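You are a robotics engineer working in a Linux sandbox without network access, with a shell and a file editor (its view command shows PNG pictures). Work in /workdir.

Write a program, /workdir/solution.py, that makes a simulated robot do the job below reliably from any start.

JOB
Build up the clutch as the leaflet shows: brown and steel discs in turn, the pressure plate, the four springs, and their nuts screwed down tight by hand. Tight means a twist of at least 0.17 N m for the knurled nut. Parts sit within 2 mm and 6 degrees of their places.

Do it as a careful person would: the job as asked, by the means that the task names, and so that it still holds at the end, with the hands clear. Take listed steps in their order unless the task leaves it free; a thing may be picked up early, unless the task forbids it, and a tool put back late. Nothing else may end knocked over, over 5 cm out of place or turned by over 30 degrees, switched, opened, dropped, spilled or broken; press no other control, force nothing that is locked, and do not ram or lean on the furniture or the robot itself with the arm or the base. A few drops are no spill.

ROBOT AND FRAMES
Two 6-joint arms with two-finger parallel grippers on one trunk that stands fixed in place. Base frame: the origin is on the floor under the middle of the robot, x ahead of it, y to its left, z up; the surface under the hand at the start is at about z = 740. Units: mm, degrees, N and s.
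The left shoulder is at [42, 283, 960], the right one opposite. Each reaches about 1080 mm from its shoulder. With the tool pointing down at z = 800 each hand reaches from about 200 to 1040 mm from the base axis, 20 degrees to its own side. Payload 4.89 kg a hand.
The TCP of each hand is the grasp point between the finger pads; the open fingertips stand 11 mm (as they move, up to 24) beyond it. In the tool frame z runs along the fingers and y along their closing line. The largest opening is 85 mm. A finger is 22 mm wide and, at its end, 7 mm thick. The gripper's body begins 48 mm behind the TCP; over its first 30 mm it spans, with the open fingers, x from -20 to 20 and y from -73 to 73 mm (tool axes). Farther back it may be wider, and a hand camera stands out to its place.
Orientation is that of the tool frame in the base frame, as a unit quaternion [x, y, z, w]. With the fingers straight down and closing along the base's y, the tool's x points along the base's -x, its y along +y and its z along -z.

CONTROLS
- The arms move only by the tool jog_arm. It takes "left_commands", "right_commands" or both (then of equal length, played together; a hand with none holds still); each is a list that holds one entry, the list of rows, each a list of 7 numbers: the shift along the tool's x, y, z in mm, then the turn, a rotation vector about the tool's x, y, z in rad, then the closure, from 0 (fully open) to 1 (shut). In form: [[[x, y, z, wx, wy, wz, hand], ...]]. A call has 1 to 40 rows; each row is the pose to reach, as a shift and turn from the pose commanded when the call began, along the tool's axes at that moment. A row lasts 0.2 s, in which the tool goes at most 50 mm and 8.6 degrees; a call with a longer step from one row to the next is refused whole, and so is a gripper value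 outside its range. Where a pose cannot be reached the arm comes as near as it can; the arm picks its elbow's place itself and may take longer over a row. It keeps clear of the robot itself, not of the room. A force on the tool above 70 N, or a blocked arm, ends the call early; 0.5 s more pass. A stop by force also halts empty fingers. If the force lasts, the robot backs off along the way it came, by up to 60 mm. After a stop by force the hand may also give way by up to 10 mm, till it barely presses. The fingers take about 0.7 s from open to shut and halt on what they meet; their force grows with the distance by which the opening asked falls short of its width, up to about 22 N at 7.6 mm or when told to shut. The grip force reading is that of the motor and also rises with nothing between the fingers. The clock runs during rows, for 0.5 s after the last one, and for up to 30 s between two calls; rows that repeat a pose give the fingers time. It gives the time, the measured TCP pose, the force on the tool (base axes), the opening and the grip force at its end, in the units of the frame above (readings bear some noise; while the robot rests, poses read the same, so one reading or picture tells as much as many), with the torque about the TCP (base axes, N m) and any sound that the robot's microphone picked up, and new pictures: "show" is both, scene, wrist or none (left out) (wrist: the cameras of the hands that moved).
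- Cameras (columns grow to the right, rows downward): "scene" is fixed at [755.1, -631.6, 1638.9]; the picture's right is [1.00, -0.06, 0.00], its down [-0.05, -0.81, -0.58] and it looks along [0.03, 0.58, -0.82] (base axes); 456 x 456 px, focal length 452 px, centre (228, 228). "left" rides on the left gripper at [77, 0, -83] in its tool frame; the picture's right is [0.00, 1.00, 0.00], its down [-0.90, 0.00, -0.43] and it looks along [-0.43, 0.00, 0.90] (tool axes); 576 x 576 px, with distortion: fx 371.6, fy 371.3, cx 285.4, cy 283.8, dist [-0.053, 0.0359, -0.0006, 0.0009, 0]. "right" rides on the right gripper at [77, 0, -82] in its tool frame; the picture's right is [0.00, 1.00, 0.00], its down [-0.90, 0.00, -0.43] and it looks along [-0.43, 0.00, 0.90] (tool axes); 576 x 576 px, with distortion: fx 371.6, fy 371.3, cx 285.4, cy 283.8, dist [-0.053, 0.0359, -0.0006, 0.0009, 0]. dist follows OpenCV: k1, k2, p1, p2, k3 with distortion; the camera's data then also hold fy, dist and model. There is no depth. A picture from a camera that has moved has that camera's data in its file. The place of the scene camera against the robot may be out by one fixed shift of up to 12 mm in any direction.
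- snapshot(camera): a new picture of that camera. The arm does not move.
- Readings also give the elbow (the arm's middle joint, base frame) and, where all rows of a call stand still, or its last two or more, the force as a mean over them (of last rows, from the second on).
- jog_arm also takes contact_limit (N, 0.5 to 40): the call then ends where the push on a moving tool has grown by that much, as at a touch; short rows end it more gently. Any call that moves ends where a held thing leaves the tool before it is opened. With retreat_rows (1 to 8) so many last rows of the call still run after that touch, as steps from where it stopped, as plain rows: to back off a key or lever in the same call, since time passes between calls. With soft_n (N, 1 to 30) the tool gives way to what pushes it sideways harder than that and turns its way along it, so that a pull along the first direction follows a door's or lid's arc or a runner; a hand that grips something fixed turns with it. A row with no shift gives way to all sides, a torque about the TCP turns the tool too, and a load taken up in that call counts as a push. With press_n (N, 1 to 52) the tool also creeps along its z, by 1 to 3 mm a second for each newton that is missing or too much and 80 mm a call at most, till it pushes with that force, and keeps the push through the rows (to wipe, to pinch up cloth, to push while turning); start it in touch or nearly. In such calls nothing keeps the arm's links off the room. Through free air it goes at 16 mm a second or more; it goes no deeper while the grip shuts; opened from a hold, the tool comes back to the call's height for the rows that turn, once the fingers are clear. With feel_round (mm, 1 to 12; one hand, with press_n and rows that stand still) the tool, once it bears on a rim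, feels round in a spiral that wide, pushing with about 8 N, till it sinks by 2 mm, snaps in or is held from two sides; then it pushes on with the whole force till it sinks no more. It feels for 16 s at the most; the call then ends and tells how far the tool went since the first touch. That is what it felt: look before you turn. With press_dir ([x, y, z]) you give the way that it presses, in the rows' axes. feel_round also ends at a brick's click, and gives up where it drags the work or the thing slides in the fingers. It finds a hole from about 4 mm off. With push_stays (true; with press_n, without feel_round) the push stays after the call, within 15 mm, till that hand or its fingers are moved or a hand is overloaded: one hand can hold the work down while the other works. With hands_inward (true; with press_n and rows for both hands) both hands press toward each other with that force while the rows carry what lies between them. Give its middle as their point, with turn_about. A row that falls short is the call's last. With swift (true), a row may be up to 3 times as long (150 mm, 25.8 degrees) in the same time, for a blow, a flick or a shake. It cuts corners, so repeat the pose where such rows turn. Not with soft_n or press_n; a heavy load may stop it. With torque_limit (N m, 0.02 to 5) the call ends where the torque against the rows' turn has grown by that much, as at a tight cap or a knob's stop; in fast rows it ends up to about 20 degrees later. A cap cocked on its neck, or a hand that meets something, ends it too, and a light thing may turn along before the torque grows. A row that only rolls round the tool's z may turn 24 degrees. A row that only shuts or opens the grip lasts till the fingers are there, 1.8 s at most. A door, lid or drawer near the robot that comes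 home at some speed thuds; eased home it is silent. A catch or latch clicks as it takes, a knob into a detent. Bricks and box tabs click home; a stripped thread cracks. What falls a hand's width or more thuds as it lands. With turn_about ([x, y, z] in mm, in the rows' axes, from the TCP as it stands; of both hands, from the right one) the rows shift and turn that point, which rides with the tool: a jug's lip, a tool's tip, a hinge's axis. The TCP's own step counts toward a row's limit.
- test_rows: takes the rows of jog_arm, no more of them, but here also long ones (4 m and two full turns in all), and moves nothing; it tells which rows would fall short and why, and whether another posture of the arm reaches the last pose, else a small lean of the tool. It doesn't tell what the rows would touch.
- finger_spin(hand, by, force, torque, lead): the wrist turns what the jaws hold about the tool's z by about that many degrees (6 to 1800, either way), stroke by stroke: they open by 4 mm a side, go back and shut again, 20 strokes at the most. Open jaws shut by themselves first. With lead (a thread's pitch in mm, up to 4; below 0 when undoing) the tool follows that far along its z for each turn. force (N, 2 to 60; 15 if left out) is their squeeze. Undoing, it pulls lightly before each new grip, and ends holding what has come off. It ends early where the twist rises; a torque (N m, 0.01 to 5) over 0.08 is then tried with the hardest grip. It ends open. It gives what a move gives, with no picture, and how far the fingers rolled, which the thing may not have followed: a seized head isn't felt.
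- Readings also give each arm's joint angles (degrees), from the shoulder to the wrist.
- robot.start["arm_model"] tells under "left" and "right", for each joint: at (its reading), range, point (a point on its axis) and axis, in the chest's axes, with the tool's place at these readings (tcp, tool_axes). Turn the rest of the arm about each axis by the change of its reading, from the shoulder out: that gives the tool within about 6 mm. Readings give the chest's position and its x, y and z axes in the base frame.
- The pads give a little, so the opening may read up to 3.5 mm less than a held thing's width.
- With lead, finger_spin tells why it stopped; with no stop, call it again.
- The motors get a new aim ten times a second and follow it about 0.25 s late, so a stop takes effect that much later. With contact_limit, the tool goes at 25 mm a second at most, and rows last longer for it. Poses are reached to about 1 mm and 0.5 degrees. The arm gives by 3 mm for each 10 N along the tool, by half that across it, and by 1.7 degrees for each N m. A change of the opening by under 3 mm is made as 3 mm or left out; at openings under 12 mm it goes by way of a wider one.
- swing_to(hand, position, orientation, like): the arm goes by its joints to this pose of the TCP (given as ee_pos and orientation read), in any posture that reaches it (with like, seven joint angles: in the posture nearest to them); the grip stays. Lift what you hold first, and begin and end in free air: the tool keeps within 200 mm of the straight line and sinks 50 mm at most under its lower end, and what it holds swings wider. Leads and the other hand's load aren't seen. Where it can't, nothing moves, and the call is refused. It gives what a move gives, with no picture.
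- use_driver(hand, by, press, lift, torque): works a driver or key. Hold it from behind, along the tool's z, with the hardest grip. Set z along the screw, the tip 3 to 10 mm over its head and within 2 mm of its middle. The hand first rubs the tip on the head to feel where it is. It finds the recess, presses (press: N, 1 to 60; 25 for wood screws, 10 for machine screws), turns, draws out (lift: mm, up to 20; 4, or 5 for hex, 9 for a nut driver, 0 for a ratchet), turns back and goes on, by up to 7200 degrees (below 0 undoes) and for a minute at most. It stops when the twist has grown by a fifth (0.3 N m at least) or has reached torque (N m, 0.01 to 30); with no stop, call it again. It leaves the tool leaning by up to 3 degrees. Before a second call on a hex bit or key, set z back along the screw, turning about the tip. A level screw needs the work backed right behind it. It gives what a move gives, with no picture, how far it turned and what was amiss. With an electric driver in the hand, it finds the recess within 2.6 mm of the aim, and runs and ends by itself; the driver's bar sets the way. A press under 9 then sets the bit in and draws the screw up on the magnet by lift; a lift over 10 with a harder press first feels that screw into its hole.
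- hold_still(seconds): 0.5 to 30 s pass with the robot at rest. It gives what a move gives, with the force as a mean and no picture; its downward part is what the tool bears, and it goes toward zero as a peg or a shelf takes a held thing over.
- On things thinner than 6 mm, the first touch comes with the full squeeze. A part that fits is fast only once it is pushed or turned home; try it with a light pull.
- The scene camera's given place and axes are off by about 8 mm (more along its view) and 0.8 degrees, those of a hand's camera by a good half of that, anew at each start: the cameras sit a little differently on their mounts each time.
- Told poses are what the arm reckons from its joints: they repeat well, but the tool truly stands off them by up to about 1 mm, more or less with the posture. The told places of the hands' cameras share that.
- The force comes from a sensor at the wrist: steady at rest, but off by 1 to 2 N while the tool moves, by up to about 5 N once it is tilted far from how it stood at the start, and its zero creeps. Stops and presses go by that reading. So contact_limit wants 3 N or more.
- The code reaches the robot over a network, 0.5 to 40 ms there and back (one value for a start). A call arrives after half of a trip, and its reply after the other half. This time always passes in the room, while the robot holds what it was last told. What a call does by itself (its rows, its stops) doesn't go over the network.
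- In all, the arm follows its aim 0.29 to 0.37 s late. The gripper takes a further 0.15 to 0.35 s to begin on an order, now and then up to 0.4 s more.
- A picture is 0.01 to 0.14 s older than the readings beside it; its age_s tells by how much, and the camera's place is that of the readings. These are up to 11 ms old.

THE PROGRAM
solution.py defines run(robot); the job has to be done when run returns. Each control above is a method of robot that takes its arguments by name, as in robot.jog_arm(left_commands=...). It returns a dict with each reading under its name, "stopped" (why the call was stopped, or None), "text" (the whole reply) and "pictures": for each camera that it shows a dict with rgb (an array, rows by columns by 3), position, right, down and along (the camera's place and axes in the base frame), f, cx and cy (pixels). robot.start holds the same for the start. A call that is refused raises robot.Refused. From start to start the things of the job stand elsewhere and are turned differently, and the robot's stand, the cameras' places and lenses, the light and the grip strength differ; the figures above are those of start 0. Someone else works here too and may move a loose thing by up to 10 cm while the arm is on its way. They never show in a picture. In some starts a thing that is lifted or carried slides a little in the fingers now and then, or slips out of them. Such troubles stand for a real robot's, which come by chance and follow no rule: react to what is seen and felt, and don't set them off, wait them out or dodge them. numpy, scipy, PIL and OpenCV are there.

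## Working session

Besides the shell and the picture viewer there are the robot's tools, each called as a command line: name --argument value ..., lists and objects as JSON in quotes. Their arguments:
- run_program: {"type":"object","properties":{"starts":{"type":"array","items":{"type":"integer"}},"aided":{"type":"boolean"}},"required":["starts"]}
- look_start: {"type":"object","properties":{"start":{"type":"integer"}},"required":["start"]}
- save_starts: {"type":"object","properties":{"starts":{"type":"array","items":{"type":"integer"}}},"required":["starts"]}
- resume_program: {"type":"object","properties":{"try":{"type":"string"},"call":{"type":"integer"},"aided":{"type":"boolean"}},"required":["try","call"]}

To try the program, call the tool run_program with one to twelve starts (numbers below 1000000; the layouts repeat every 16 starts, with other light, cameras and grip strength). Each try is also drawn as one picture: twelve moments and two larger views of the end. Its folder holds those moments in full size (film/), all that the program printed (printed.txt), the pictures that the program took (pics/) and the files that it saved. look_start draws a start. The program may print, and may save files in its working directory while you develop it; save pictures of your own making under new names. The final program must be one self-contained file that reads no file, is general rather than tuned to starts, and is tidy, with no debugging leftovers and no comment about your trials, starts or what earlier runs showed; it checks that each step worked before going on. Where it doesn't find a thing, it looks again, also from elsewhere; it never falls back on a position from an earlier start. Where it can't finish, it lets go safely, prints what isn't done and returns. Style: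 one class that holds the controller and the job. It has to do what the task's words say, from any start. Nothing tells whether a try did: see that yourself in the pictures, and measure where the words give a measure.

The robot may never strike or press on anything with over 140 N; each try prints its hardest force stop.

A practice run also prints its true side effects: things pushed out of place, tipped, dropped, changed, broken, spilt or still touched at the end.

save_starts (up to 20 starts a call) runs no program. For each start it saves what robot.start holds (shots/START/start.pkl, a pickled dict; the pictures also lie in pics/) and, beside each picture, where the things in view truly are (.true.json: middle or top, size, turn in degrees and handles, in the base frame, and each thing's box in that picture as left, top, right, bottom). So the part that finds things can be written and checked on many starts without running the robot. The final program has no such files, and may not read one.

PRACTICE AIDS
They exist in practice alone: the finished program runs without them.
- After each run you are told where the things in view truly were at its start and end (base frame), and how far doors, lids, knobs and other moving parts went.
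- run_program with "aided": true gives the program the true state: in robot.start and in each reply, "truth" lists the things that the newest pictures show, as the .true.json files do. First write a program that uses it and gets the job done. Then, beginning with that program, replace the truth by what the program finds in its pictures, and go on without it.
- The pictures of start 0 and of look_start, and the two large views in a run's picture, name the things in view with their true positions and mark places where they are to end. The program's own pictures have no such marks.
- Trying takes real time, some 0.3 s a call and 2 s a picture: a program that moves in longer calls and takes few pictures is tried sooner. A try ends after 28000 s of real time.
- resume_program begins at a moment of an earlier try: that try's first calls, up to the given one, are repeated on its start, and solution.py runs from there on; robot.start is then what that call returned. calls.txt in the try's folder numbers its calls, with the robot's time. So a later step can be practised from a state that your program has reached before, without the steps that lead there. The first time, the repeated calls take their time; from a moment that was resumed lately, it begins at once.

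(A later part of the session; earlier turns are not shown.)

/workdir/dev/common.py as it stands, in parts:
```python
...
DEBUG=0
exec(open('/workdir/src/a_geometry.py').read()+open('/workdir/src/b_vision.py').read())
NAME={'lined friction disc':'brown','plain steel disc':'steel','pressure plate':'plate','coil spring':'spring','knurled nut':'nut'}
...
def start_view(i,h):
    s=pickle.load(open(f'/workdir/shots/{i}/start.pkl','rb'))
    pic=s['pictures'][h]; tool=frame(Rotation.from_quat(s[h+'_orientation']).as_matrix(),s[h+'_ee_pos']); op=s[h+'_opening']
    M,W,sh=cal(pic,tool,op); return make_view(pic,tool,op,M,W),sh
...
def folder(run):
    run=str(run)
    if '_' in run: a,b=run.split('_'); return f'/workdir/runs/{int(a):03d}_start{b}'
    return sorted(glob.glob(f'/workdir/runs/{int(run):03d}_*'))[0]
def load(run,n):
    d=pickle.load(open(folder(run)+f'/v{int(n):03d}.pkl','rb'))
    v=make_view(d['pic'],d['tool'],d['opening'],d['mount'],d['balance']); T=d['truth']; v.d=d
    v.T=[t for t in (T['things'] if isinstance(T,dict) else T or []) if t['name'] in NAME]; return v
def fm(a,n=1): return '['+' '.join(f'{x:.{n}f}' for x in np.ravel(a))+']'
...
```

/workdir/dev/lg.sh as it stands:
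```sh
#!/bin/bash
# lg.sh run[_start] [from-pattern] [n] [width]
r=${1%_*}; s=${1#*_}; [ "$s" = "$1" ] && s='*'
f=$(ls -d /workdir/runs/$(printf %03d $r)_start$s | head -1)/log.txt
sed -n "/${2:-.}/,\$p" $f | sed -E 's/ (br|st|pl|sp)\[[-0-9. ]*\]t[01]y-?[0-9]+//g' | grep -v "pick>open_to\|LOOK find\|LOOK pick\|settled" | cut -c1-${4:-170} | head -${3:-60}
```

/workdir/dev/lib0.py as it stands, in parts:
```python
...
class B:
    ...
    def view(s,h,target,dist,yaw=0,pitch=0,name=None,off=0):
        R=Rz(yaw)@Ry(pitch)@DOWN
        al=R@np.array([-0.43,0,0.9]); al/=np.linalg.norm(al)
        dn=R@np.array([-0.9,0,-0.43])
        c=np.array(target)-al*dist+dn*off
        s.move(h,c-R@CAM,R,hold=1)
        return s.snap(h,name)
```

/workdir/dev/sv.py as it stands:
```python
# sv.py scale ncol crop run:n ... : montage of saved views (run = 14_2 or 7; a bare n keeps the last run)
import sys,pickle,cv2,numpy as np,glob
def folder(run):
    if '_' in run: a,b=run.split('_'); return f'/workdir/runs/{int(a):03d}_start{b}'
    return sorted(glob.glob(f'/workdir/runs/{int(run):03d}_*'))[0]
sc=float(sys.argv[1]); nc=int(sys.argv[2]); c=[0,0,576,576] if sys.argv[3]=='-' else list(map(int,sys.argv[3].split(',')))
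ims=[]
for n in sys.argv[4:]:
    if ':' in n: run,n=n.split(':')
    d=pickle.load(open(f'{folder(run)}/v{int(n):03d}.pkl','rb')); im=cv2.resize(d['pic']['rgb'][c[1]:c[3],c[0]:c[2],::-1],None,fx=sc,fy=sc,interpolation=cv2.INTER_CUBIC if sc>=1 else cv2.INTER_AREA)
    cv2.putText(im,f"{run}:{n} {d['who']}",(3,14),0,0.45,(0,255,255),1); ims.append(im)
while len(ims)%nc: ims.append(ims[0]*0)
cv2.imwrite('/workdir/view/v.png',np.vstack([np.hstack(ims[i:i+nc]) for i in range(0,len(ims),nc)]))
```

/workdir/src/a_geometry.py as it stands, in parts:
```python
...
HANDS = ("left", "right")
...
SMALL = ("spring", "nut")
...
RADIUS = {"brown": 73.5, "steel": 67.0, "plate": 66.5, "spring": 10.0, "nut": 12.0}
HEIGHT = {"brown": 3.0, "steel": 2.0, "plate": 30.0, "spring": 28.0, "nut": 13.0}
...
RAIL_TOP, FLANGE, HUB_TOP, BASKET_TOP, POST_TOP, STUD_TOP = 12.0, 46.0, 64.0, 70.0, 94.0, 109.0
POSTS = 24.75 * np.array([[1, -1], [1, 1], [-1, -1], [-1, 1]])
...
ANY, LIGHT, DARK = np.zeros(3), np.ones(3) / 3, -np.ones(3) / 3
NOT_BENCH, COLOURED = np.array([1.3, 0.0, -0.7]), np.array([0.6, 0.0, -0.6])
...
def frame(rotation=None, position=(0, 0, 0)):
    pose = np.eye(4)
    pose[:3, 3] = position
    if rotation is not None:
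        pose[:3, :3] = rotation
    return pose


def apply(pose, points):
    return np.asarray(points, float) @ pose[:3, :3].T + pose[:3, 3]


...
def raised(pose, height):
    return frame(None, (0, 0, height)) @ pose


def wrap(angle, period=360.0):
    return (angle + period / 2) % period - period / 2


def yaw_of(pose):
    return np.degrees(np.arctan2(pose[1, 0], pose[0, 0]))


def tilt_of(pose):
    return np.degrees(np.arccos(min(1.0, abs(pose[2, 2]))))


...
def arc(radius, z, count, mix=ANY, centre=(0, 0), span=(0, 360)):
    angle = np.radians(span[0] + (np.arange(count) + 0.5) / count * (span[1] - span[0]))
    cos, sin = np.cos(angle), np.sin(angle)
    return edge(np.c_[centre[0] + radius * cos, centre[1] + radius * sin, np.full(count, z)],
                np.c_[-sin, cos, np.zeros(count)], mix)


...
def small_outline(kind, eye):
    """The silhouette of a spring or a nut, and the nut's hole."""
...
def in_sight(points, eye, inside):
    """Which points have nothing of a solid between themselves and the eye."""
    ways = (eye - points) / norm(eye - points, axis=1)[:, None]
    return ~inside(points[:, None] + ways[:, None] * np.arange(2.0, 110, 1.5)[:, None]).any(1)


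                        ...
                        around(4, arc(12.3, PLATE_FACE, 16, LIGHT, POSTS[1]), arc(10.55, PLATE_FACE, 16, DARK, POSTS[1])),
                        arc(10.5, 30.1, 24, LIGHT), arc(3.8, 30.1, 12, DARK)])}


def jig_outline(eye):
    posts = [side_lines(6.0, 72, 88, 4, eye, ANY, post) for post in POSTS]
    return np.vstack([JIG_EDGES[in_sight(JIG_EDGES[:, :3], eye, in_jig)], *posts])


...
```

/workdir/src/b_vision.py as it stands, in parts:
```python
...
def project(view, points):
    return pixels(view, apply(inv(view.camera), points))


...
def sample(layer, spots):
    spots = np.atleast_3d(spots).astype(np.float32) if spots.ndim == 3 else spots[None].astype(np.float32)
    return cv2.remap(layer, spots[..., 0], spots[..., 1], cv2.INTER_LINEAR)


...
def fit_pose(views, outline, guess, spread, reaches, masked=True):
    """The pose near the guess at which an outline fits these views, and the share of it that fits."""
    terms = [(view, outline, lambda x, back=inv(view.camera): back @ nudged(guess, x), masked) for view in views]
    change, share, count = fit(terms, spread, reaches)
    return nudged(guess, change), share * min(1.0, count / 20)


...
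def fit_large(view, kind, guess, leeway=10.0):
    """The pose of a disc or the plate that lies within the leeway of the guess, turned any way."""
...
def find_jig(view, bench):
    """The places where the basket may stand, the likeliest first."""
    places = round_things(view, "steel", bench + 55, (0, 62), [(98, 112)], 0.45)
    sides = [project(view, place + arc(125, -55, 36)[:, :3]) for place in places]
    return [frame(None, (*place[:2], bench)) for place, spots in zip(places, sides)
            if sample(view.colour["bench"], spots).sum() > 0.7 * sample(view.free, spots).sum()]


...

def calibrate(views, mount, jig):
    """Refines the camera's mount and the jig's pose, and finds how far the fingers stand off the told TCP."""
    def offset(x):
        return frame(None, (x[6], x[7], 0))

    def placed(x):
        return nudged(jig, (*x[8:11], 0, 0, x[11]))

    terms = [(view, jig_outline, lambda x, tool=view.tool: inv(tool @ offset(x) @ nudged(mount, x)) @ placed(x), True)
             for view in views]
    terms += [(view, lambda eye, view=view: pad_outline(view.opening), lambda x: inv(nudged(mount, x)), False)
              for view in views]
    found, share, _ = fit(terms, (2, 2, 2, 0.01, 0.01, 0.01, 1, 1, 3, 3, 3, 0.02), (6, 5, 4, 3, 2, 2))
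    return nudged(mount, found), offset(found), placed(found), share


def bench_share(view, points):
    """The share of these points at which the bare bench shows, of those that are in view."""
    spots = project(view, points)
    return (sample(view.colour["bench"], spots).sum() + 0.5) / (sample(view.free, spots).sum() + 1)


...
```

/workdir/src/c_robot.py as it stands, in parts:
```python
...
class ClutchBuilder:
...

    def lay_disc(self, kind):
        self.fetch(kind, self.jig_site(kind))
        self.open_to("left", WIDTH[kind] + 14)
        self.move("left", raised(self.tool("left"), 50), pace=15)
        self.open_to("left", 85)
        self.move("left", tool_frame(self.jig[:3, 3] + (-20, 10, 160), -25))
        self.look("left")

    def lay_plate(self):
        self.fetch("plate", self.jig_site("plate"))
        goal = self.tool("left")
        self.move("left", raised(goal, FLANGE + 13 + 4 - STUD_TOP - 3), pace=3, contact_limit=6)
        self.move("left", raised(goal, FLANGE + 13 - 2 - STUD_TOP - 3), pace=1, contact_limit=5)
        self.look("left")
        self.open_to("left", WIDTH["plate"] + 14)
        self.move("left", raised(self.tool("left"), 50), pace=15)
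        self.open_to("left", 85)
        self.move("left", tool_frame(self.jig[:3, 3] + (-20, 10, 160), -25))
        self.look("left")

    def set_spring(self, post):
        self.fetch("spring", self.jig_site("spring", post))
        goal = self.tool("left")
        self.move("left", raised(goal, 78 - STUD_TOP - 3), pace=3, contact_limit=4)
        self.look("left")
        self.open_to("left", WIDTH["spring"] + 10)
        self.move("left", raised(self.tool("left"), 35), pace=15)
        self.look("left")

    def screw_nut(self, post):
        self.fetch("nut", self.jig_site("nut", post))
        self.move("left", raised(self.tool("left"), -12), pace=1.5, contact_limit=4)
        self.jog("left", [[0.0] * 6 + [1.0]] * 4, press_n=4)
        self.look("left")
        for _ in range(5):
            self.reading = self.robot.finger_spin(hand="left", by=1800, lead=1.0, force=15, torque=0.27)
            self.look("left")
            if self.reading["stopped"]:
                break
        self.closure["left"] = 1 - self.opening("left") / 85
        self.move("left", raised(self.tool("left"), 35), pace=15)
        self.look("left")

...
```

View /workdir/view/v.png

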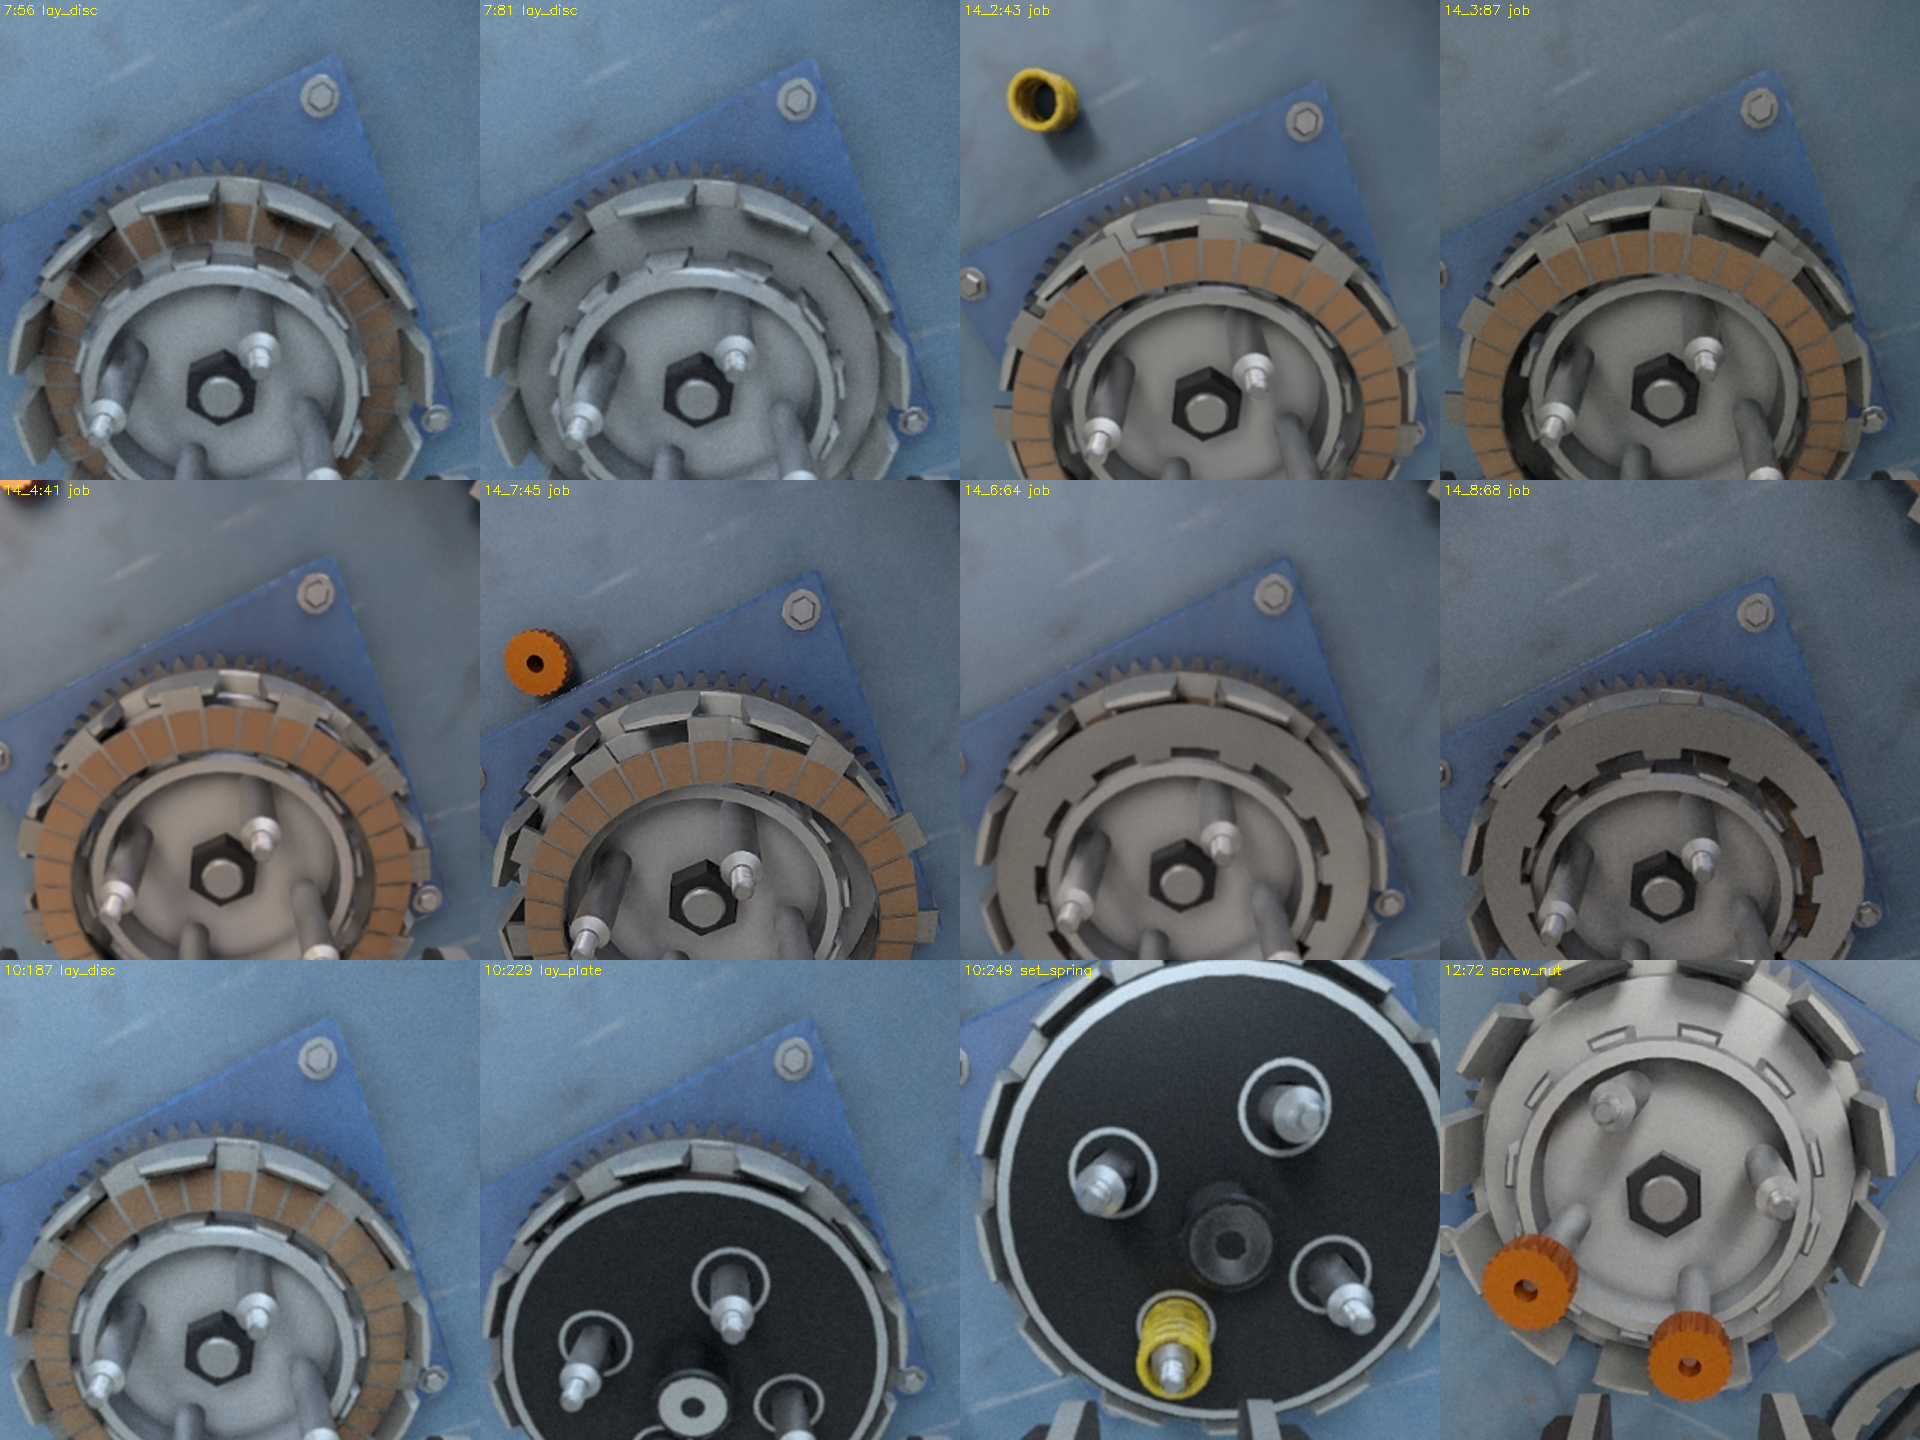

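```bash
cd /workdir; cat > dev/t_insp.py <<'EOF'
exec(open('/workdir/dev/common.py').read())
import os
cases=[]
for f in sorted(glob.glob('/workdir/runs/0[01][0-9]_*/v*.pkl')):
    r=f.split('/')[-2]; 
    if int(r[:3])<7: continue
    d=pickle.load(open(f,'rb'))
    if d['who'] in('lay_disc','job','lay_plate') and d['opening']>80 and d['jig'] is not None and abs(d['tool'][2,3]-d['bench']-160)<4 and norm(d['tool'][:2,3]-d['jig'][:2,3])<30:
        cases.append((r[:3]+'_'+r.split('start')[1],int(f[-7:-4])))
pickle.dump(cases,open('/workdir/dev/cases.pkl','wb'))
def lining(jig,guess,ri=54.3,ro=66.0):
    rows=np.vstack([arc(ro,3,90,COLOURED),arc(ri,3,72,-COLOURED)])
    local=inv(jig)@guess
    def outline(eye): return rows[in_sight(apply(local,rows[:,:3]),apply(local,eye),in_jig)]
    return outline
for run,n in cases:
    v=load(run,n); J=v.d['jig']
    T=[t for t in v.T if norm(np.subtract(t['centre'][:2],J[:2,3]))<40]
    t=max(T,key=lambda t:t['centre'][2]); k=NAME[t['name']]
    s=f"{run}:{n} {k} true {fm(np.array(t['centre'])-J[:3,3]-(0,0,HEIGHT[k]/2))} t{t['tilt']} "
    if k=='brown':
        best=[]
        for z in (48,55,62,70):
            g=raised(J,z); p,sh=fit_pose([v],lining(J,g),g,(4,4,6,.08,.08,0),(10,8,6,4,3,2))
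            best.append((sh,p))
        sh,p=max(best,key=lambda e:e[0]); s+=f"fit {fm(p[:3,3]-J[:3,3])} t{tilt_of(p):.1f} sh {sh:.2f} all {fm([b[0] for b in best],2)}"
    pts=np.vstack([arc(r,50,120)[:,:3] for r in (56,58,60,62,64,66)]); pts=pts[in_sight(pts,apply(inv(J),v.camera[:3,3]),in_jig)]
    sp=project(v,apply(J,pts)); s+=f" brown {sample(v.colour['brown'],sp).sum()/sample(v.free,sp).sum():.3f}"
    if k=='steel':
        for z in (t['centre'][2]-J[2,3]-1,64,70):
            p,sh=fit_large(v,'steel',raised(J,z),5); s+=f"\n      z{z:.0f}: {fm(p[:3,3]-J[:3,3])} t{tilt_of(p):.1f} sh {sh:.2f}"
    print(s)
EOF
python dev/t_insp.py; python dev/sv.py 1 3 - 7:56 81 14_6:64
```

```text
007_0:56 brown true [0.1 0.2 46.6] t0 fit [-0.4 0.5 48.4] t0.3 sh 0.73 all [0.73 0.46 0.43 0.34] brown 0.885
007_0:81 steel true [0.1 0.2 49.1] t0  brown 0.000
      z49: [-0.3 -0.0 49.1] t0.4 sh 0.39
      z64: [2.4 -0.1 57.7] t1.7 sh 0.23
      z70: [-1.4 0.6 78.6] t4.0 sh 0.26
008_0:80 steel true [0.1 0.2 49.1] t0  brown 0.000
      z49: [0.7 0.4 49.7] t1.0 sh 0.37
      z64: [0.2 0.1 61.2] t0.7 sh 0.33
      z70: [-0.5 -0.6 71.7] t2.2 sh 0.23
008_0:106 brown true [0.1 -0.8 51.6] t0 fit [0.1 0.0 53.6] t0.4 sh 0.82 all [0.82 0.79 0.69 0.27] brown 0.923
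009_0:126 steel true [1.1 -0.8 55.1] t0  brown 0.000
      z55: [1.4 -0.3 55.3] t0.9 sh 0.43
      z64: [1.3 -0.3 55.3] t0.8 sh 0.41
      z70: [0.9 -0.7 70.2] t2.9 sh 0.21
010_0:187 brown true [0.1 0.2 56.6] t0 fit [-0.3 0.1 59.5] t0.6 sh 0.91 all [0.91 0.88 0.88 0.36] brown 0.879
010_0:229 plate true [0.1 0.2 60.1] t0  brown 0.000
014_2:43 brown true [0.4 0.5 70.1] t0 fit [-0.9 0.2 72.3] t0.4 sh 0.61 all [0.33 0.35 0.61 0.61] brown 0.571
014_3:40 brown true [0.2 -1.2 46.2] t0 fit [-0.5 -0.1 48.0] t0.3 sh 0.72 all [0.72 0.64 0.43 0.31] brown 0.946
014_3:63 steel true [0.2 -0.2 48.7] t0  brown 0.000
      z49: [-0.0 -0.4 49.3] t0.6 sh 0.32
      z64: [1.3 -0.1 57.9] t4.2 sh 0.20
      z70: [-2.1 -1.8 76.8] t3.3 sh 0.22
014_3:87 brown true [1.2 -4.2 69.2] t0 fit [-0.0 -3.6 72.1] t0.4 sh 0.87 all [0.87 0.80 0.75 0.75] brown 0.522
014_4:41 brown true [-0.2 0.4 69.3] t0 fit [-0.6 0.8 71.8] t0.2 sh 0.66 all [0.39 0.37 0.66 0.64] brown 0.629
014_6:45 brown true [-1.0 -0.0 45.5] t0 fit [-1.1 0.3 48.0] t0.2 sh 0.60 all [0.60 0.44 0.39 0.27] brown 0.915
014_6:64 steel true [-1.0 -0.0 63.0] t0  brown 0.070
      z63: [0.0 0.8 64.3] t0.1 sh 0.91
      z64: [0.0 0.8 64.3] t0.1 sh 0.91
      z70: [0.0 0.8 64.3] t0.1 sh 0.91
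014_7:45 brown true [5.1 4.9 69.6] t0 fit [3.9 4.9 71.7] t0.5 sh 0.90 all [0.90 0.74 0.70 0.68] brown 0.478
014_8:45 brown true [0.0 -0.9 47.0] t0 fit [-1.0 -0.0 47.7] t0.2 sh 0.71 all [0.71 0.46 0.41 0.22] brown 0.957
014_8:68 steel true [-5.0 6.1 68.5] t4  brown 0.107
      z69: [-4.1 2.8 79.2] t1.6 sh 0.20
      z64: [-5.8 6.2 68.6] t4.3 sh 0.86
      z70: [-4.2 3.5 79.7] t2.2 sh 0.22
```

View /workdir/view/v.png

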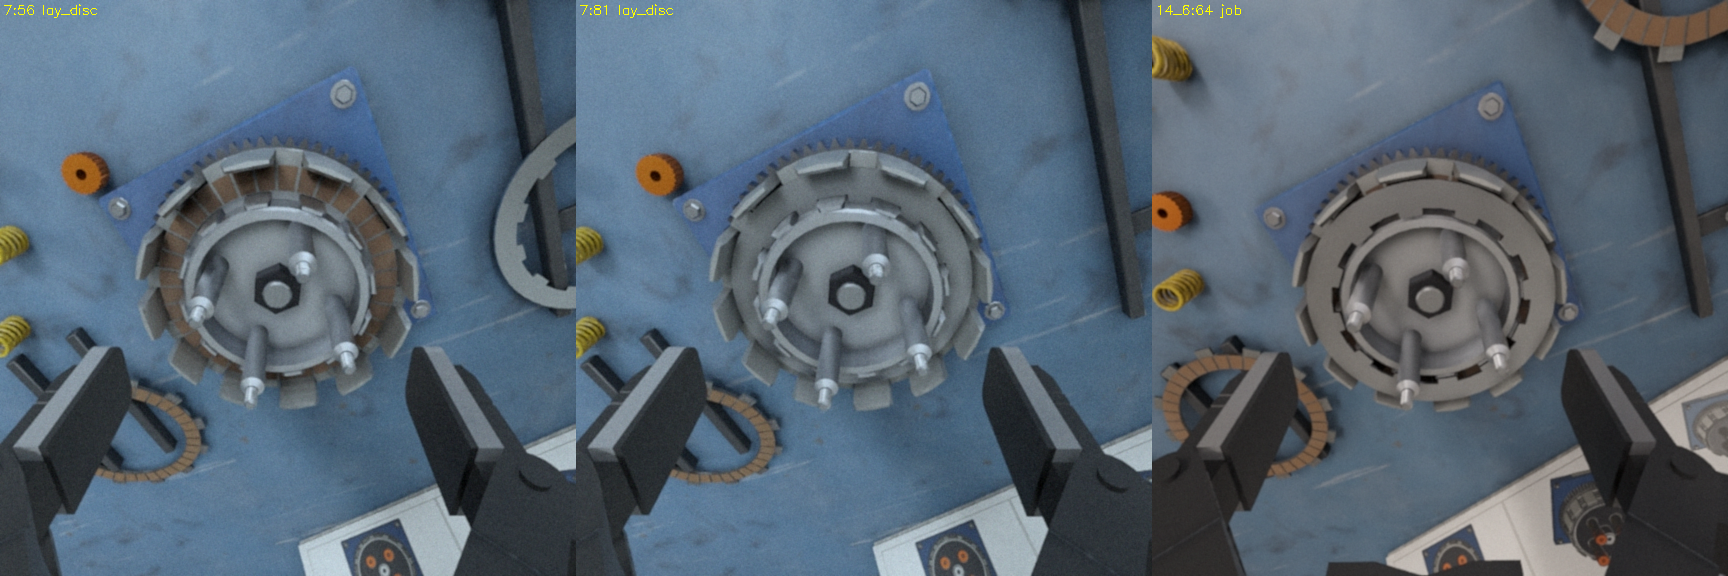

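```bash
cd /workdir; cat > dev/t_lay.py <<'EOF'
exec(open('/workdir/dev/common.py').read())
exec(open('/workdir/src/c_robot.py').read())
for i in range(16):
    s=pickle.load(open(f'/workdir/shots/{i}/start.pkl','rb'))
    T=json.load(open(glob.glob(f'/workdir/shots/{i}/pics/*scene*.true.json')[0]))['things']
    b=ClutchBuilder(SimpleNamespace(start=s))
    J=[p for h in HANDS for p in find_jig(start_view(i,h)[0],740)]
    out=[]
    for t in T:
        k=NAME[t['name']]
        if k in SMALL: continue
        d=[norm(np.subtract(t['centre'][:2],b.shoulder[h][:2])) for h in HANDS]
        out.append(f"{k[:2]}({t['centre'][0]:.0f},{t['centre'][1]:.0f},t{t['tilt']}){'*' if d[0]>925 else ''}")
    S=np.array([t['centre'] for t in T if NAME[t['name']] in SMALL])
    print(i,'jig',fm(J[0][:2,3],0) if J else None,*([fm([norm(J[0][:2,3]-b.shoulder[h][:2]) for h in HANDS],0)] if J else []),*out,'small',fm(S.min(0)[:2],0),fm(S.max(0)[:2],0),(norm(S[:,:2]-b.shoulder['left'][:2],axis=1)>900).sum())
EOF
python dev/t_lay.py; grep -h "^jig" runs/01[34]*/log.txt
```

```text
0 jig [826 90] [834 920] br(680,290,t9) st(704,505,t0) br(923,-96,t6)* st(886,297,t0) br(886,475,t0) pl(952,-358,t0)* small [605 -302] [860 17] 4
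1 jig [866 78] [875 947] br(758,247,t0) st(758,425,t0) br(942,-150,t0)* st(936,247,t0) br(936,425,t0) pl(969,-369,t0)* small [665 -340] [842 -101] 5
2 jig [780 78] [797 875] br(708,297,t0) st(680,481,t10) br(883,-103,t0)* st(886,297,t0) br(886,475,t0) pl(875,-420,t0)* small [629 -257] [809 90] 3
3 jig [828 50] [853 901] br(708,247,t0) st(708,425,t0) br(886,-147,t0)* st(886,247,t0) br(925,463,t6) pl(885,-384,t0)* small [605 -412] [748 -62] 4
4 jig [878 150] [861 997] br(758,347,t0) st(758,530,t0) br(942,-52,t0)* st(936,347,t0) br(936,525,t0) pl(969,-337,t0)* small [718 -309] [809 143] 3
5 jig [864 64] [879 938] br(758,247,t0) st(758,425,t0) br(936,-147,t0)* st(936,247,t0) br(936,425,t0) pl(933,-377,t0)* small [658 -397] [789 -47] 5
6 jig [834 100] [838 932] br(708,297,t0) st(708,475,t0) br(886,-97,t0)* st(886,297,t0) br(886,475,t0) pl(920,-287,t0)* small [648 -371] [796 22] 3
7 jig None br(758,297,t0) st(758,475,t0) br(936,-97,t0)* st(936,297,t0) br(936,475,t0) pl(906,-362,t0)* small [662 -290] [885 76] 4
8 jig [1088 150] [1063 1175] br(708,247,t0) st(708,425,t0) br(880,-146,t0)* st(886,247,t0) br(886,425,t0) pl(985,-345,t0)* small [622 -408] [860 2] 3
9 jig [880 110] [877 976] br(758,297,t0) st(758,475,t0) br(965,-94,t9)* st(936,297,t0) br(945,477,t0) pl(989,-299,t0)* small [663 -321] [821 9] 5
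10 jig [878 108] [876 974] br(758,297,t0) st(729,480,t10) br(936,-97,t0)* st(936,297,t0) br(936,475,t0) pl(925,-405,t0)* small [689 -263] [939 66] 3
11 jig [854 156] [837 981] br(726,341,t9) st(752,527,t0) br(936,-47,t0)* st(936,347,t0) br(942,527,t0) pl(954,-225,t0)* small [663 -235] [796 134] 2
12 jig [832 60] [852 909] br(708,247,t0) st(700,428,t0) br(886,-147,t0)* st(886,247,t0) br(886,425,t0) pl(880,-388,t0)* small [641 -337] [770 -1] 4
13 jig [860 44] [884 925] br(758,247,t0) st(758,425,t0) br(936,-147,t0)* st(936,247,t0) br(1011,425,t6)* pl(968,-324,t0)* small [680 -331] [823 41] 3
14 jig [880 48] [901 944] br(758,247,t0) st(758,425,t0) br(944,-153,t0)* st(936,247,t0) br(942,423,t0) pl(938,-326,t0)* small [667 -275] [830 16] 3
15 jig [834 200] [805 992] br(681,396,t6) st(708,575,t0) br(886,3,t0)* st(886,397,t0) br(886,575,t0) pl(972,-181,t0)* small [638 -281] [907 121] 1
jig [880.17 100.05 740.27] 0.07 offset [-0.21 0.00 0.00]
jig [830.07 199.23 740.15] -0.03 offset [-0.06 0.03 0.00]
jig [880.26 49.55 740.00] 0.06 offset [0.02 -0.03 0.00]
jig [879.80 99.44 739.32] 0.06 offset [0.03 0.15 0.00]
jig [829.55 99.48 739.36] -0.18 offset [-0.04 -0.03 0.00]
jig [829.83 50.17 740.28] -0.04 offset [-0.01 -0.03 0.00]
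jig [880.22 149.60 740.17] 0.02 offset [-0.02 0.08 0.00]
jig [831.05 100.01 740.95] 0.11 offset [0.08 -0.00 0.00]
jig [879.89 100.15 739.92] -0.01 offset [-0.01 -0.04 0.00]
jig [830.00 49.90 739.48] 0.07 offset [0.00 0.12 0.00]
```

```bash
cd /workdir; cp -r src dev/src_v1; python - <<'EOF'
import re
p='src/b_vision.py'; s=open(p).read()
s=s.replace("\n\n\n\n\ndef calibrate","\n\n\ndef calibrate")
s+='''

def find_in_basket(view, kind, jig, seat):
    """The pose of a disc or the plate that lies in or on the basket, or None. Its seat is that high."""
    eye = apply(inv(jig), view.camera[:3, 3])
    if kind == "brown":
        def lining(pose):
            shown = LINING[in_sight(apply(inv(jig) @ pose, LINING[:, :3]), eye, in_jig)]
            return fit_pose([view], lambda eye: shown, pose, (4, 4, 6, 0.08, 0.08, 0), (10, 8, 6, 4, 3, 2))

        fits = [lining(raised(jig, height)) for height in (seat, (seat + BASKET_TOP) / 2, BASKET_TOP)]
        pose, share = lining(max(fits, key=lambda each: each[1])[0])
        if share > 0.5 and pose[2, 3] < jig[2, 3] + HUB_TOP:
            return pose
    places = [(0, 0, height) for height in (seat + 4, HUB_TOP, BASKET_TOP, 82, POST_TOP, STUD_TOP)]
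    places += [*arc(8, BASKET_TOP - 2, 8)[:, :3]]
    fits = [fit_large(view, kind, jig @ frame(None, place), 6) for place in places]
    pose, share = max(fits, key=lambda each: each[1])
    if share > 0.6:
        return pose
    ring = np.vstack([arc(radius, seat, 120)[:, :3] for radius in range(56, 67, 2)])
    covered = colour_share(view, "brown", apply(jig, ring[in_sight(ring, eye, in_jig)])) < 0.02
    return raised(jig, seat) if kind == "steel" and covered else None


def height_on_post(view, kind, foot, heights):
    """How high over the foot of a post a spring or a nut sits on it, or None if none does."""
    fits = [fit_pose([view], lambda eye: small_outline(kind, eye), raised(foot, height),
                     (0.3, 0.3, 4, 0, 0, 0), (8, 6, 4, 3, 2), masked=False) for height in heights]
    pose, share = max(fits, key=lambda each: each[1])
    top = apply(pose, arc(RADIUS[kind] - 2, HEIGHT[kind] - 1, 24)[:, :3])
    return pose[2, 3] - foot[2, 3] if share > 0.4 and colour_share(view, kind, top) > 0.5 else None
'''
s=s.replace('''def bench_share(view, points):
    """The share of these points at which the bare bench shows, of those that are in view."""
    spots = project(view, points)
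    return (sample(view.colour["bench"], spots).sum() + 0.5) / (sample(view.free, spots).sum() + 1)''','''def colour_share(view, colour, points):
    """The share of these points at which a colour shows, of those that are in view; a half if none is."""
    spots = project(view, points)
    return (sample(view.colour[colour], spots).sum() + 0.5) / (sample(view.free, spots).sum() + 1)''')
open(p,'w').write(s)
p='src/a_geometry.py'; s=open(p).read()
s=s.replace('''def jig_outline(eye):''','''LINING = np.vstack([arc(66.9, 3, 90, COLOURED), arc(54.3, 3, 72, -COLOURED)])


def jig_outline(eye):''').replace('''arc(3.8, 30.1, 12, DARK)])}


LINING''','''arc(3.8, 30.1, 12, DARK)])}

LINING''')
open(p,'w').write(s)
EOF
cat > dev/t_insp.py <<'EOF'
exec(open('/workdir/dev/common.py').read())
cases=pickle.load(open('/workdir/dev/cases.pkl','rb'))
for run,n in cases:
    v=load(run,n); J=v.d['jig']
    T=[t for t in v.T if norm(np.subtract(t['centre'][:2],J[:2,3]))<40]
    t=max(T,key=lambda t:t['centre'][2]); k=NAME[t['name']]; tr=np.array(t['centre'])-J[:3,3]-(0,0,HEIGHT[k]/2)
    seat=min({'brown':(46.3,51.3,56.3),'steel':(49.3,54.3),'plate':(59.3,)}[k],key=lambda z:abs(z-tr[2])) if tr[2]<61 else {'brown':46.3,'steel':49.3}[k]
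    t0=time.time(); p=find_in_basket(v,k,J,seat); dt=time.time()-t0
    s=f"{run}:{n} {k} true {fm(tr)} t{t['tilt']} y{wrap(t['yaw'],30):.0f} -> "+('None' if p is None else f"{fm(p[:3,3]-J[:3,3])} t{tilt_of(p):.1f} y{wrap(yaw_of(p),30):.1f}")+f' {dt:.1f}s'
    if tr[2]<58:
        k2,s2={'brown':('steel' if seat<55 else 'plate',seat+3),'steel':('brown',seat+2)}[k]
        p=find_in_basket(v,k2,J,s2); s+=f' | next {k2}: '+('None' if p is None else f"{fm(p[:3,3]-J[:3,3])}")
    print(s)
for run,ns in (('10',range(230,400)),('11',range(200,500)),('12',range(0,200))):
    for f in sorted(glob.glob(folder(run)+'/v*.pkl')):
        n=int(f[-7:-4]); d=pickle.load(open(f,'rb'))
        if d['who'] in('set_spring','screw_nut','job') and d['jig'] is not None:
            v=load(run,n); J=d['jig']; s=f"{run}:{n} {d['who']} op{d['opening']:.0f}"
            for post in POSTS:
                for k,hs in (('spring',(70,82,94)),('nut',(98,104))):
                    h=height_on_post(v,k,J@frame(None,(*post,0)),hs)
                    T=[t for t in v.T if NAME[t['name']]==k and norm(np.subtract(t['centre'][:2],apply(J,(*post,0))[:2]))<8]
                    if h is not None or T: s+=f" {k[:2]}:{h and round(h,1)}/{T[0]['centre'][2]-J[2,3]-HEIGHT[k]/2 if T else np.nan:.1f}"
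            print(s)
EOF
python dev/t_insp.py
```

```text
007_0:56 brown true [0.1 0.2 46.6] t0 y0 -> [0.1 0.1 46.2] t0.2 y0.0 0.1s | next steel: None
007_0:81 steel true [0.1 0.2 49.1] t0 y0 -> [0.0 0.0 49.3] t0.0 y0.0 0.5s | next brown: None
008_0:80 steel true [0.1 0.2 49.1] t0 y1 -> [0.0 0.0 49.3] t0.0 y0.0 0.5s | next brown: None
008_0:106 brown true [0.1 -0.8 51.6] t0 y0 -> [0.8 -0.5 51.3] t0.1 y0.0 0.1s | next steel: None
009_0:126 steel true [1.1 -0.8 55.1] t0 y0 -> [0.0 0.0 54.3] t0.0 y0.0 0.4s | next brown: None
010_0:187 brown true [0.1 0.2 56.6] t0 y0 -> [0.4 -0.3 57.3] t0.2 y0.0 0.1s | next plate: None
010_0:229 plate true [0.1 0.2 60.1] t0 y0 -> [-0.1 0.3 60.7] t0.2 y-0.1 0.6s
014_2:43 brown true [0.4 0.5 70.1] t0 y3 -> [-0.3 -0.1 70.4] t0.2 y2.5 0.5s
014_3:40 brown true [0.2 -1.2 46.2] t0 y0 -> [0.1 -0.5 45.6] t0.2 y-0.0 0.1s | next steel: None
014_3:63 steel true [0.2 -0.2 48.7] t0 y1 -> [0.0 0.0 49.3] t0.0 y-0.0 0.5s | next brown: None
014_3:87 brown true [1.2 -4.2 69.2] t0 y0 -> [0.4 -3.8 70.3] t0.3 y0.2 0.5s
014_4:41 brown true [-0.2 0.4 69.3] t0 y-15 -> [-0.0 0.5 70.2] t0.1 y-14.7 0.5s
014_6:45 brown true [-1.0 -0.0 45.5] t0 y0 -> [-0.5 -0.1 45.7] t0.5 y0.1 0.1s | next steel: None
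014_6:64 steel true [-1.0 -0.0 63.0] t0 y-15 -> [0.0 0.8 64.3] t0.1 y-14.7 0.4s
014_7:45 brown true [5.1 4.9 69.6] t0 y8 -> [4.3 4.7 69.9] t0.3 y7.6 0.5s
014_8:45 brown true [0.0 -0.9 47.0] t0 y0 -> [-0.3 -0.5 45.3] t0.4 y0.1 0.1s | next steel: None
014_8:68 steel true [-5.0 6.1 68.5] t4 y8 -> [-5.8 6.2 68.5] t4.3 y8.1 0.5s
10:246 set_spring op20 sp:78.4/78.1
10:249 set_spring op30 sp:70.9/70.1
10:267 set_spring op20 sp:70.3/70.1 sp:78.5/78.1
10:270 set_spring op30 sp:69.9/70.1 sp:70.7/70.1
10:285 set_spring op20 sp:None/70.1 sp:70.7/70.1 sp:78.5/79.1
10:288 set_spring op30 sp:70.0/70.1 sp:70.4/70.1 sp:69.4/70.1
10:322 set_spring op20 sp:None/70.1 sp:70.2/70.1 sp:69.7/70.1 sp:77.7/78.1
10:325 set_spring op30 sp:None/70.1 sp:70.3/70.1 sp:69.9/70.1 sp:70.6/70.1
11:341 job op24 nu:105.3/105.6
11:343 job op24 nu:103.9/103.6
11:345 job op36 nu:103.6/102.6
11:347 job op36 nu:102.1/101.6
11:349 job op36 nu:101.7/100.6
11:351 job op36 nu:None/97.6
11:353 job op36 nu:98.4/97.6
12:39 screw_nut op24 nu:103.9/103.8
12:41 screw_nut op36 nu:None/101.8
12:43 screw_nut op35 nu:None/98.8
12:45 screw_nut op0 nu:99.0/98.8
12:47 screw_nut op0 nu:98.9/98.8
12:64 screw_nut op24 nu:98.7/98.8 nu:104.0/103.8
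12:66 screw_nut op36 nu:98.7/98.8 nu:None/100.8
12:68 screw_nut op36 nu:98.5/98.8 nu:None/98.8
12:70 screw_nut op36 nu:98.4/98.8 nu:97.8/97.8
12:72 screw_nut op36 nu:98.9/98.8 nu:98.4/97.8
```

```bash
cd /workdir; python dev/sv.py 1.2 3 90,150,490,500 11:349 351 353 12:41 43 66; dev/lg.sh 12 "screw_nut" 40 200
```

```text
37 screw_nut>move l 9 {'contact_limit': 4} t68 [900.6 26.5 873.2] F [0.5 -0.1 0.9] M [-0.04 0.04 0.00] op 24.0 37.5 stopped in row 9 (left hand): the force on the tool changed 
38 screw_nut l 4 {'press_n': 4} t70 [901.2 26.0 871.0] F [2.0 0.3 2.0] M [-0.09 0.02 -0.02] op 23.5 37.6 
39 LOOK screw_nut l nu[25.0 -24.5 110.3]t0y10
40 screw_nut l 0 {'by': 1800, 'lead': 1.0, 'force': 15, 'torque': 0.27} t136 [901.7 24.8 870.8] F [0.7 0.2 -0.3] M [-0.04 0.09 -0.02] op 35.5 0.0  fingers rolled: 870.0 strokes: 8
41 LOOK screw_nut l nu[25.0 -24.5 108.3]t0y-3
42 screw_nut l 0 {'by': 1800, 'lead': 1.0, 'force': 15, 'torque': 0.27} t199 [901.8 26.1 870.8] F [0.8 0.4 0.4] M [-0.05 0.12 -0.02] op 35.3 0.0  fingers rolled: 900.0 strokes: 6
43 LOOK screw_nut l nu[25.0 -24.5 105.3]t0y-1
44 screw_nut l 0 {'by': 1800, 'lead': 1.0, 'force': 15, 'torque': 0.27} t228 [898.5 27.7 875.8] F [0.9 0.3 0.2] M [-0.03 0.13 -0.03] op 0.0 30.7 the grip shut on nothing fingers rolled: 127.0 strokes:
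45 LOOK screw_nut l nu[25.0 -24.5 105.3]t0y-2
46 screw_nut>move l 4  t229 [899.1 27.7 910.3] F [1.2 0.6 -0.2] M [-0.09 0.18 -0.05] op 0.0 30.5 
47 LOOK screw_nut l nu[25.0 -24.5 105.3]t0y-2
== MARK 47 fetch nut
54 fetch>pick>move l 8 {'contact_limit': 5} t242 [663.1 -101.7 766.5] F [0.7 0.1 0.4] M [-0.01 0.09 0.00] op 40.3 0.0 
56 fetch>pick>move l 5  t246 [662.9 -101.7 811.5] F [0.8 0.3 -0.4] M [-0.04 0.10 -0.03] op 24.0 37.0 
57 LOOK in_hand l 
   in_hand nut 0.85 change [-1.5 -0.1 1.6] [-0.5 -0.2 -0.0] est-true [1.8 -1.4 -2.3] tilt 0.5/0 yaw 13.0
59 LOOK in_hand l nu[23.0 25.5 135.3]t0y-3 nu[25.0 -24.5 105.3]t0y-2
   in_hand nut 0.88 change [-0.0 0.0 0.1] [-0.0 -0.0 -0.0] est-true [1.8 -0.9 -2.0] tilt 0.5/0 yaw 13.1
60 fetch>carry>move l 6 {'contact_limit': 6} t252 [901.6 75.0 879.9] F [0.8 0.3 0.3] M [-0.03 0.12 0.00] op 24.0 37.8 
61 LOOK in_hand l nu[23.0 25.5 120.3]t1y-3 nu[25.0 -24.5 105.3]t0y-2
   in_hand nut 0.88 change [-0.1 0.0 0.0] [-0.1 -0.1 -0.0] est-true [1.8 -0.9 -2.1] tilt 0.3/1 yaw 13.1
62 screw_nut>move l 9 {'contact_limit': 4} t254 [902.8 75.0 870.2] F [1.5 0.4 0.9] M [-0.07 0.11 -0.02] op 24.0 37.6 stopped in row 9 (left hand): the force on the tool changed 
63 screw_nut l 4 {'press_n': 4} t256 [902.8 75.0 870.2] F [0.6 0.4 4.3] M [-0.08 0.11 -0.03] op 24.0 38.0 
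64 LOOK screw_nut l nu[25.0 24.5 110.3]t0y-1 nu[25.0 -24.5 105.3]t0y-2
65 screw_nut l 0 {'by': 1800, 'lead': 1.0, 'force': 15, 'torque': 0.27} t321 [904.2 74.8 867.3] F [0.6 0.3 0.2] M [-0.04 0.09 0.00] op 35.5 0.0  fingers rolled: 1040.0 strokes: 7
66 LOOK screw_nut l nu[25.0 24.5 107.3]t0y12 nu[25.0 -24.5 105.3]t0y-2
67 screw_nut l 0 {'by': 1800, 'lead': 1.0, 'force': 15, 'torque': 0.27} t385 [904.4 73.7 865.2] F [0.9 0.4 0.5] M [-0.05 0.14 0.00] op 35.5 0.0  fingers rolled: 900.0 strokes: 6
68 LOOK screw_nut l nu[25.0 24.5 105.3]t0y11 nu[25.0 -24.5 105.3]t0y-2
69 screw_nut l 0 {'by': 1800, 'lead': 1.0, 'force': 15, 'torque': 0.27} t421 [902.9 74.7 864.6] F [1.1 0.4 0.2] M [-0.05 0.17 -0.01] op 35.5 0.0 the twist at the wrist rose to the torque asked for fin
70 LOOK screw_nut l nu[25.0 24.5 104.3]t0y6 nu[25.0 -24.5 105.3]t0y-2
71 screw_nut>move l 4  t423 [903.5 74.8 899.6] F [0.7 0.4 0.1] M [-0.05 0.12 -0.02] op 35.5 0.1 
72 LOOK screw_nut l nu[25.0 24.5 104.3]t0y6 nu[25.0 -24.5 105.3]t0y-2
== MARK 72 end
```

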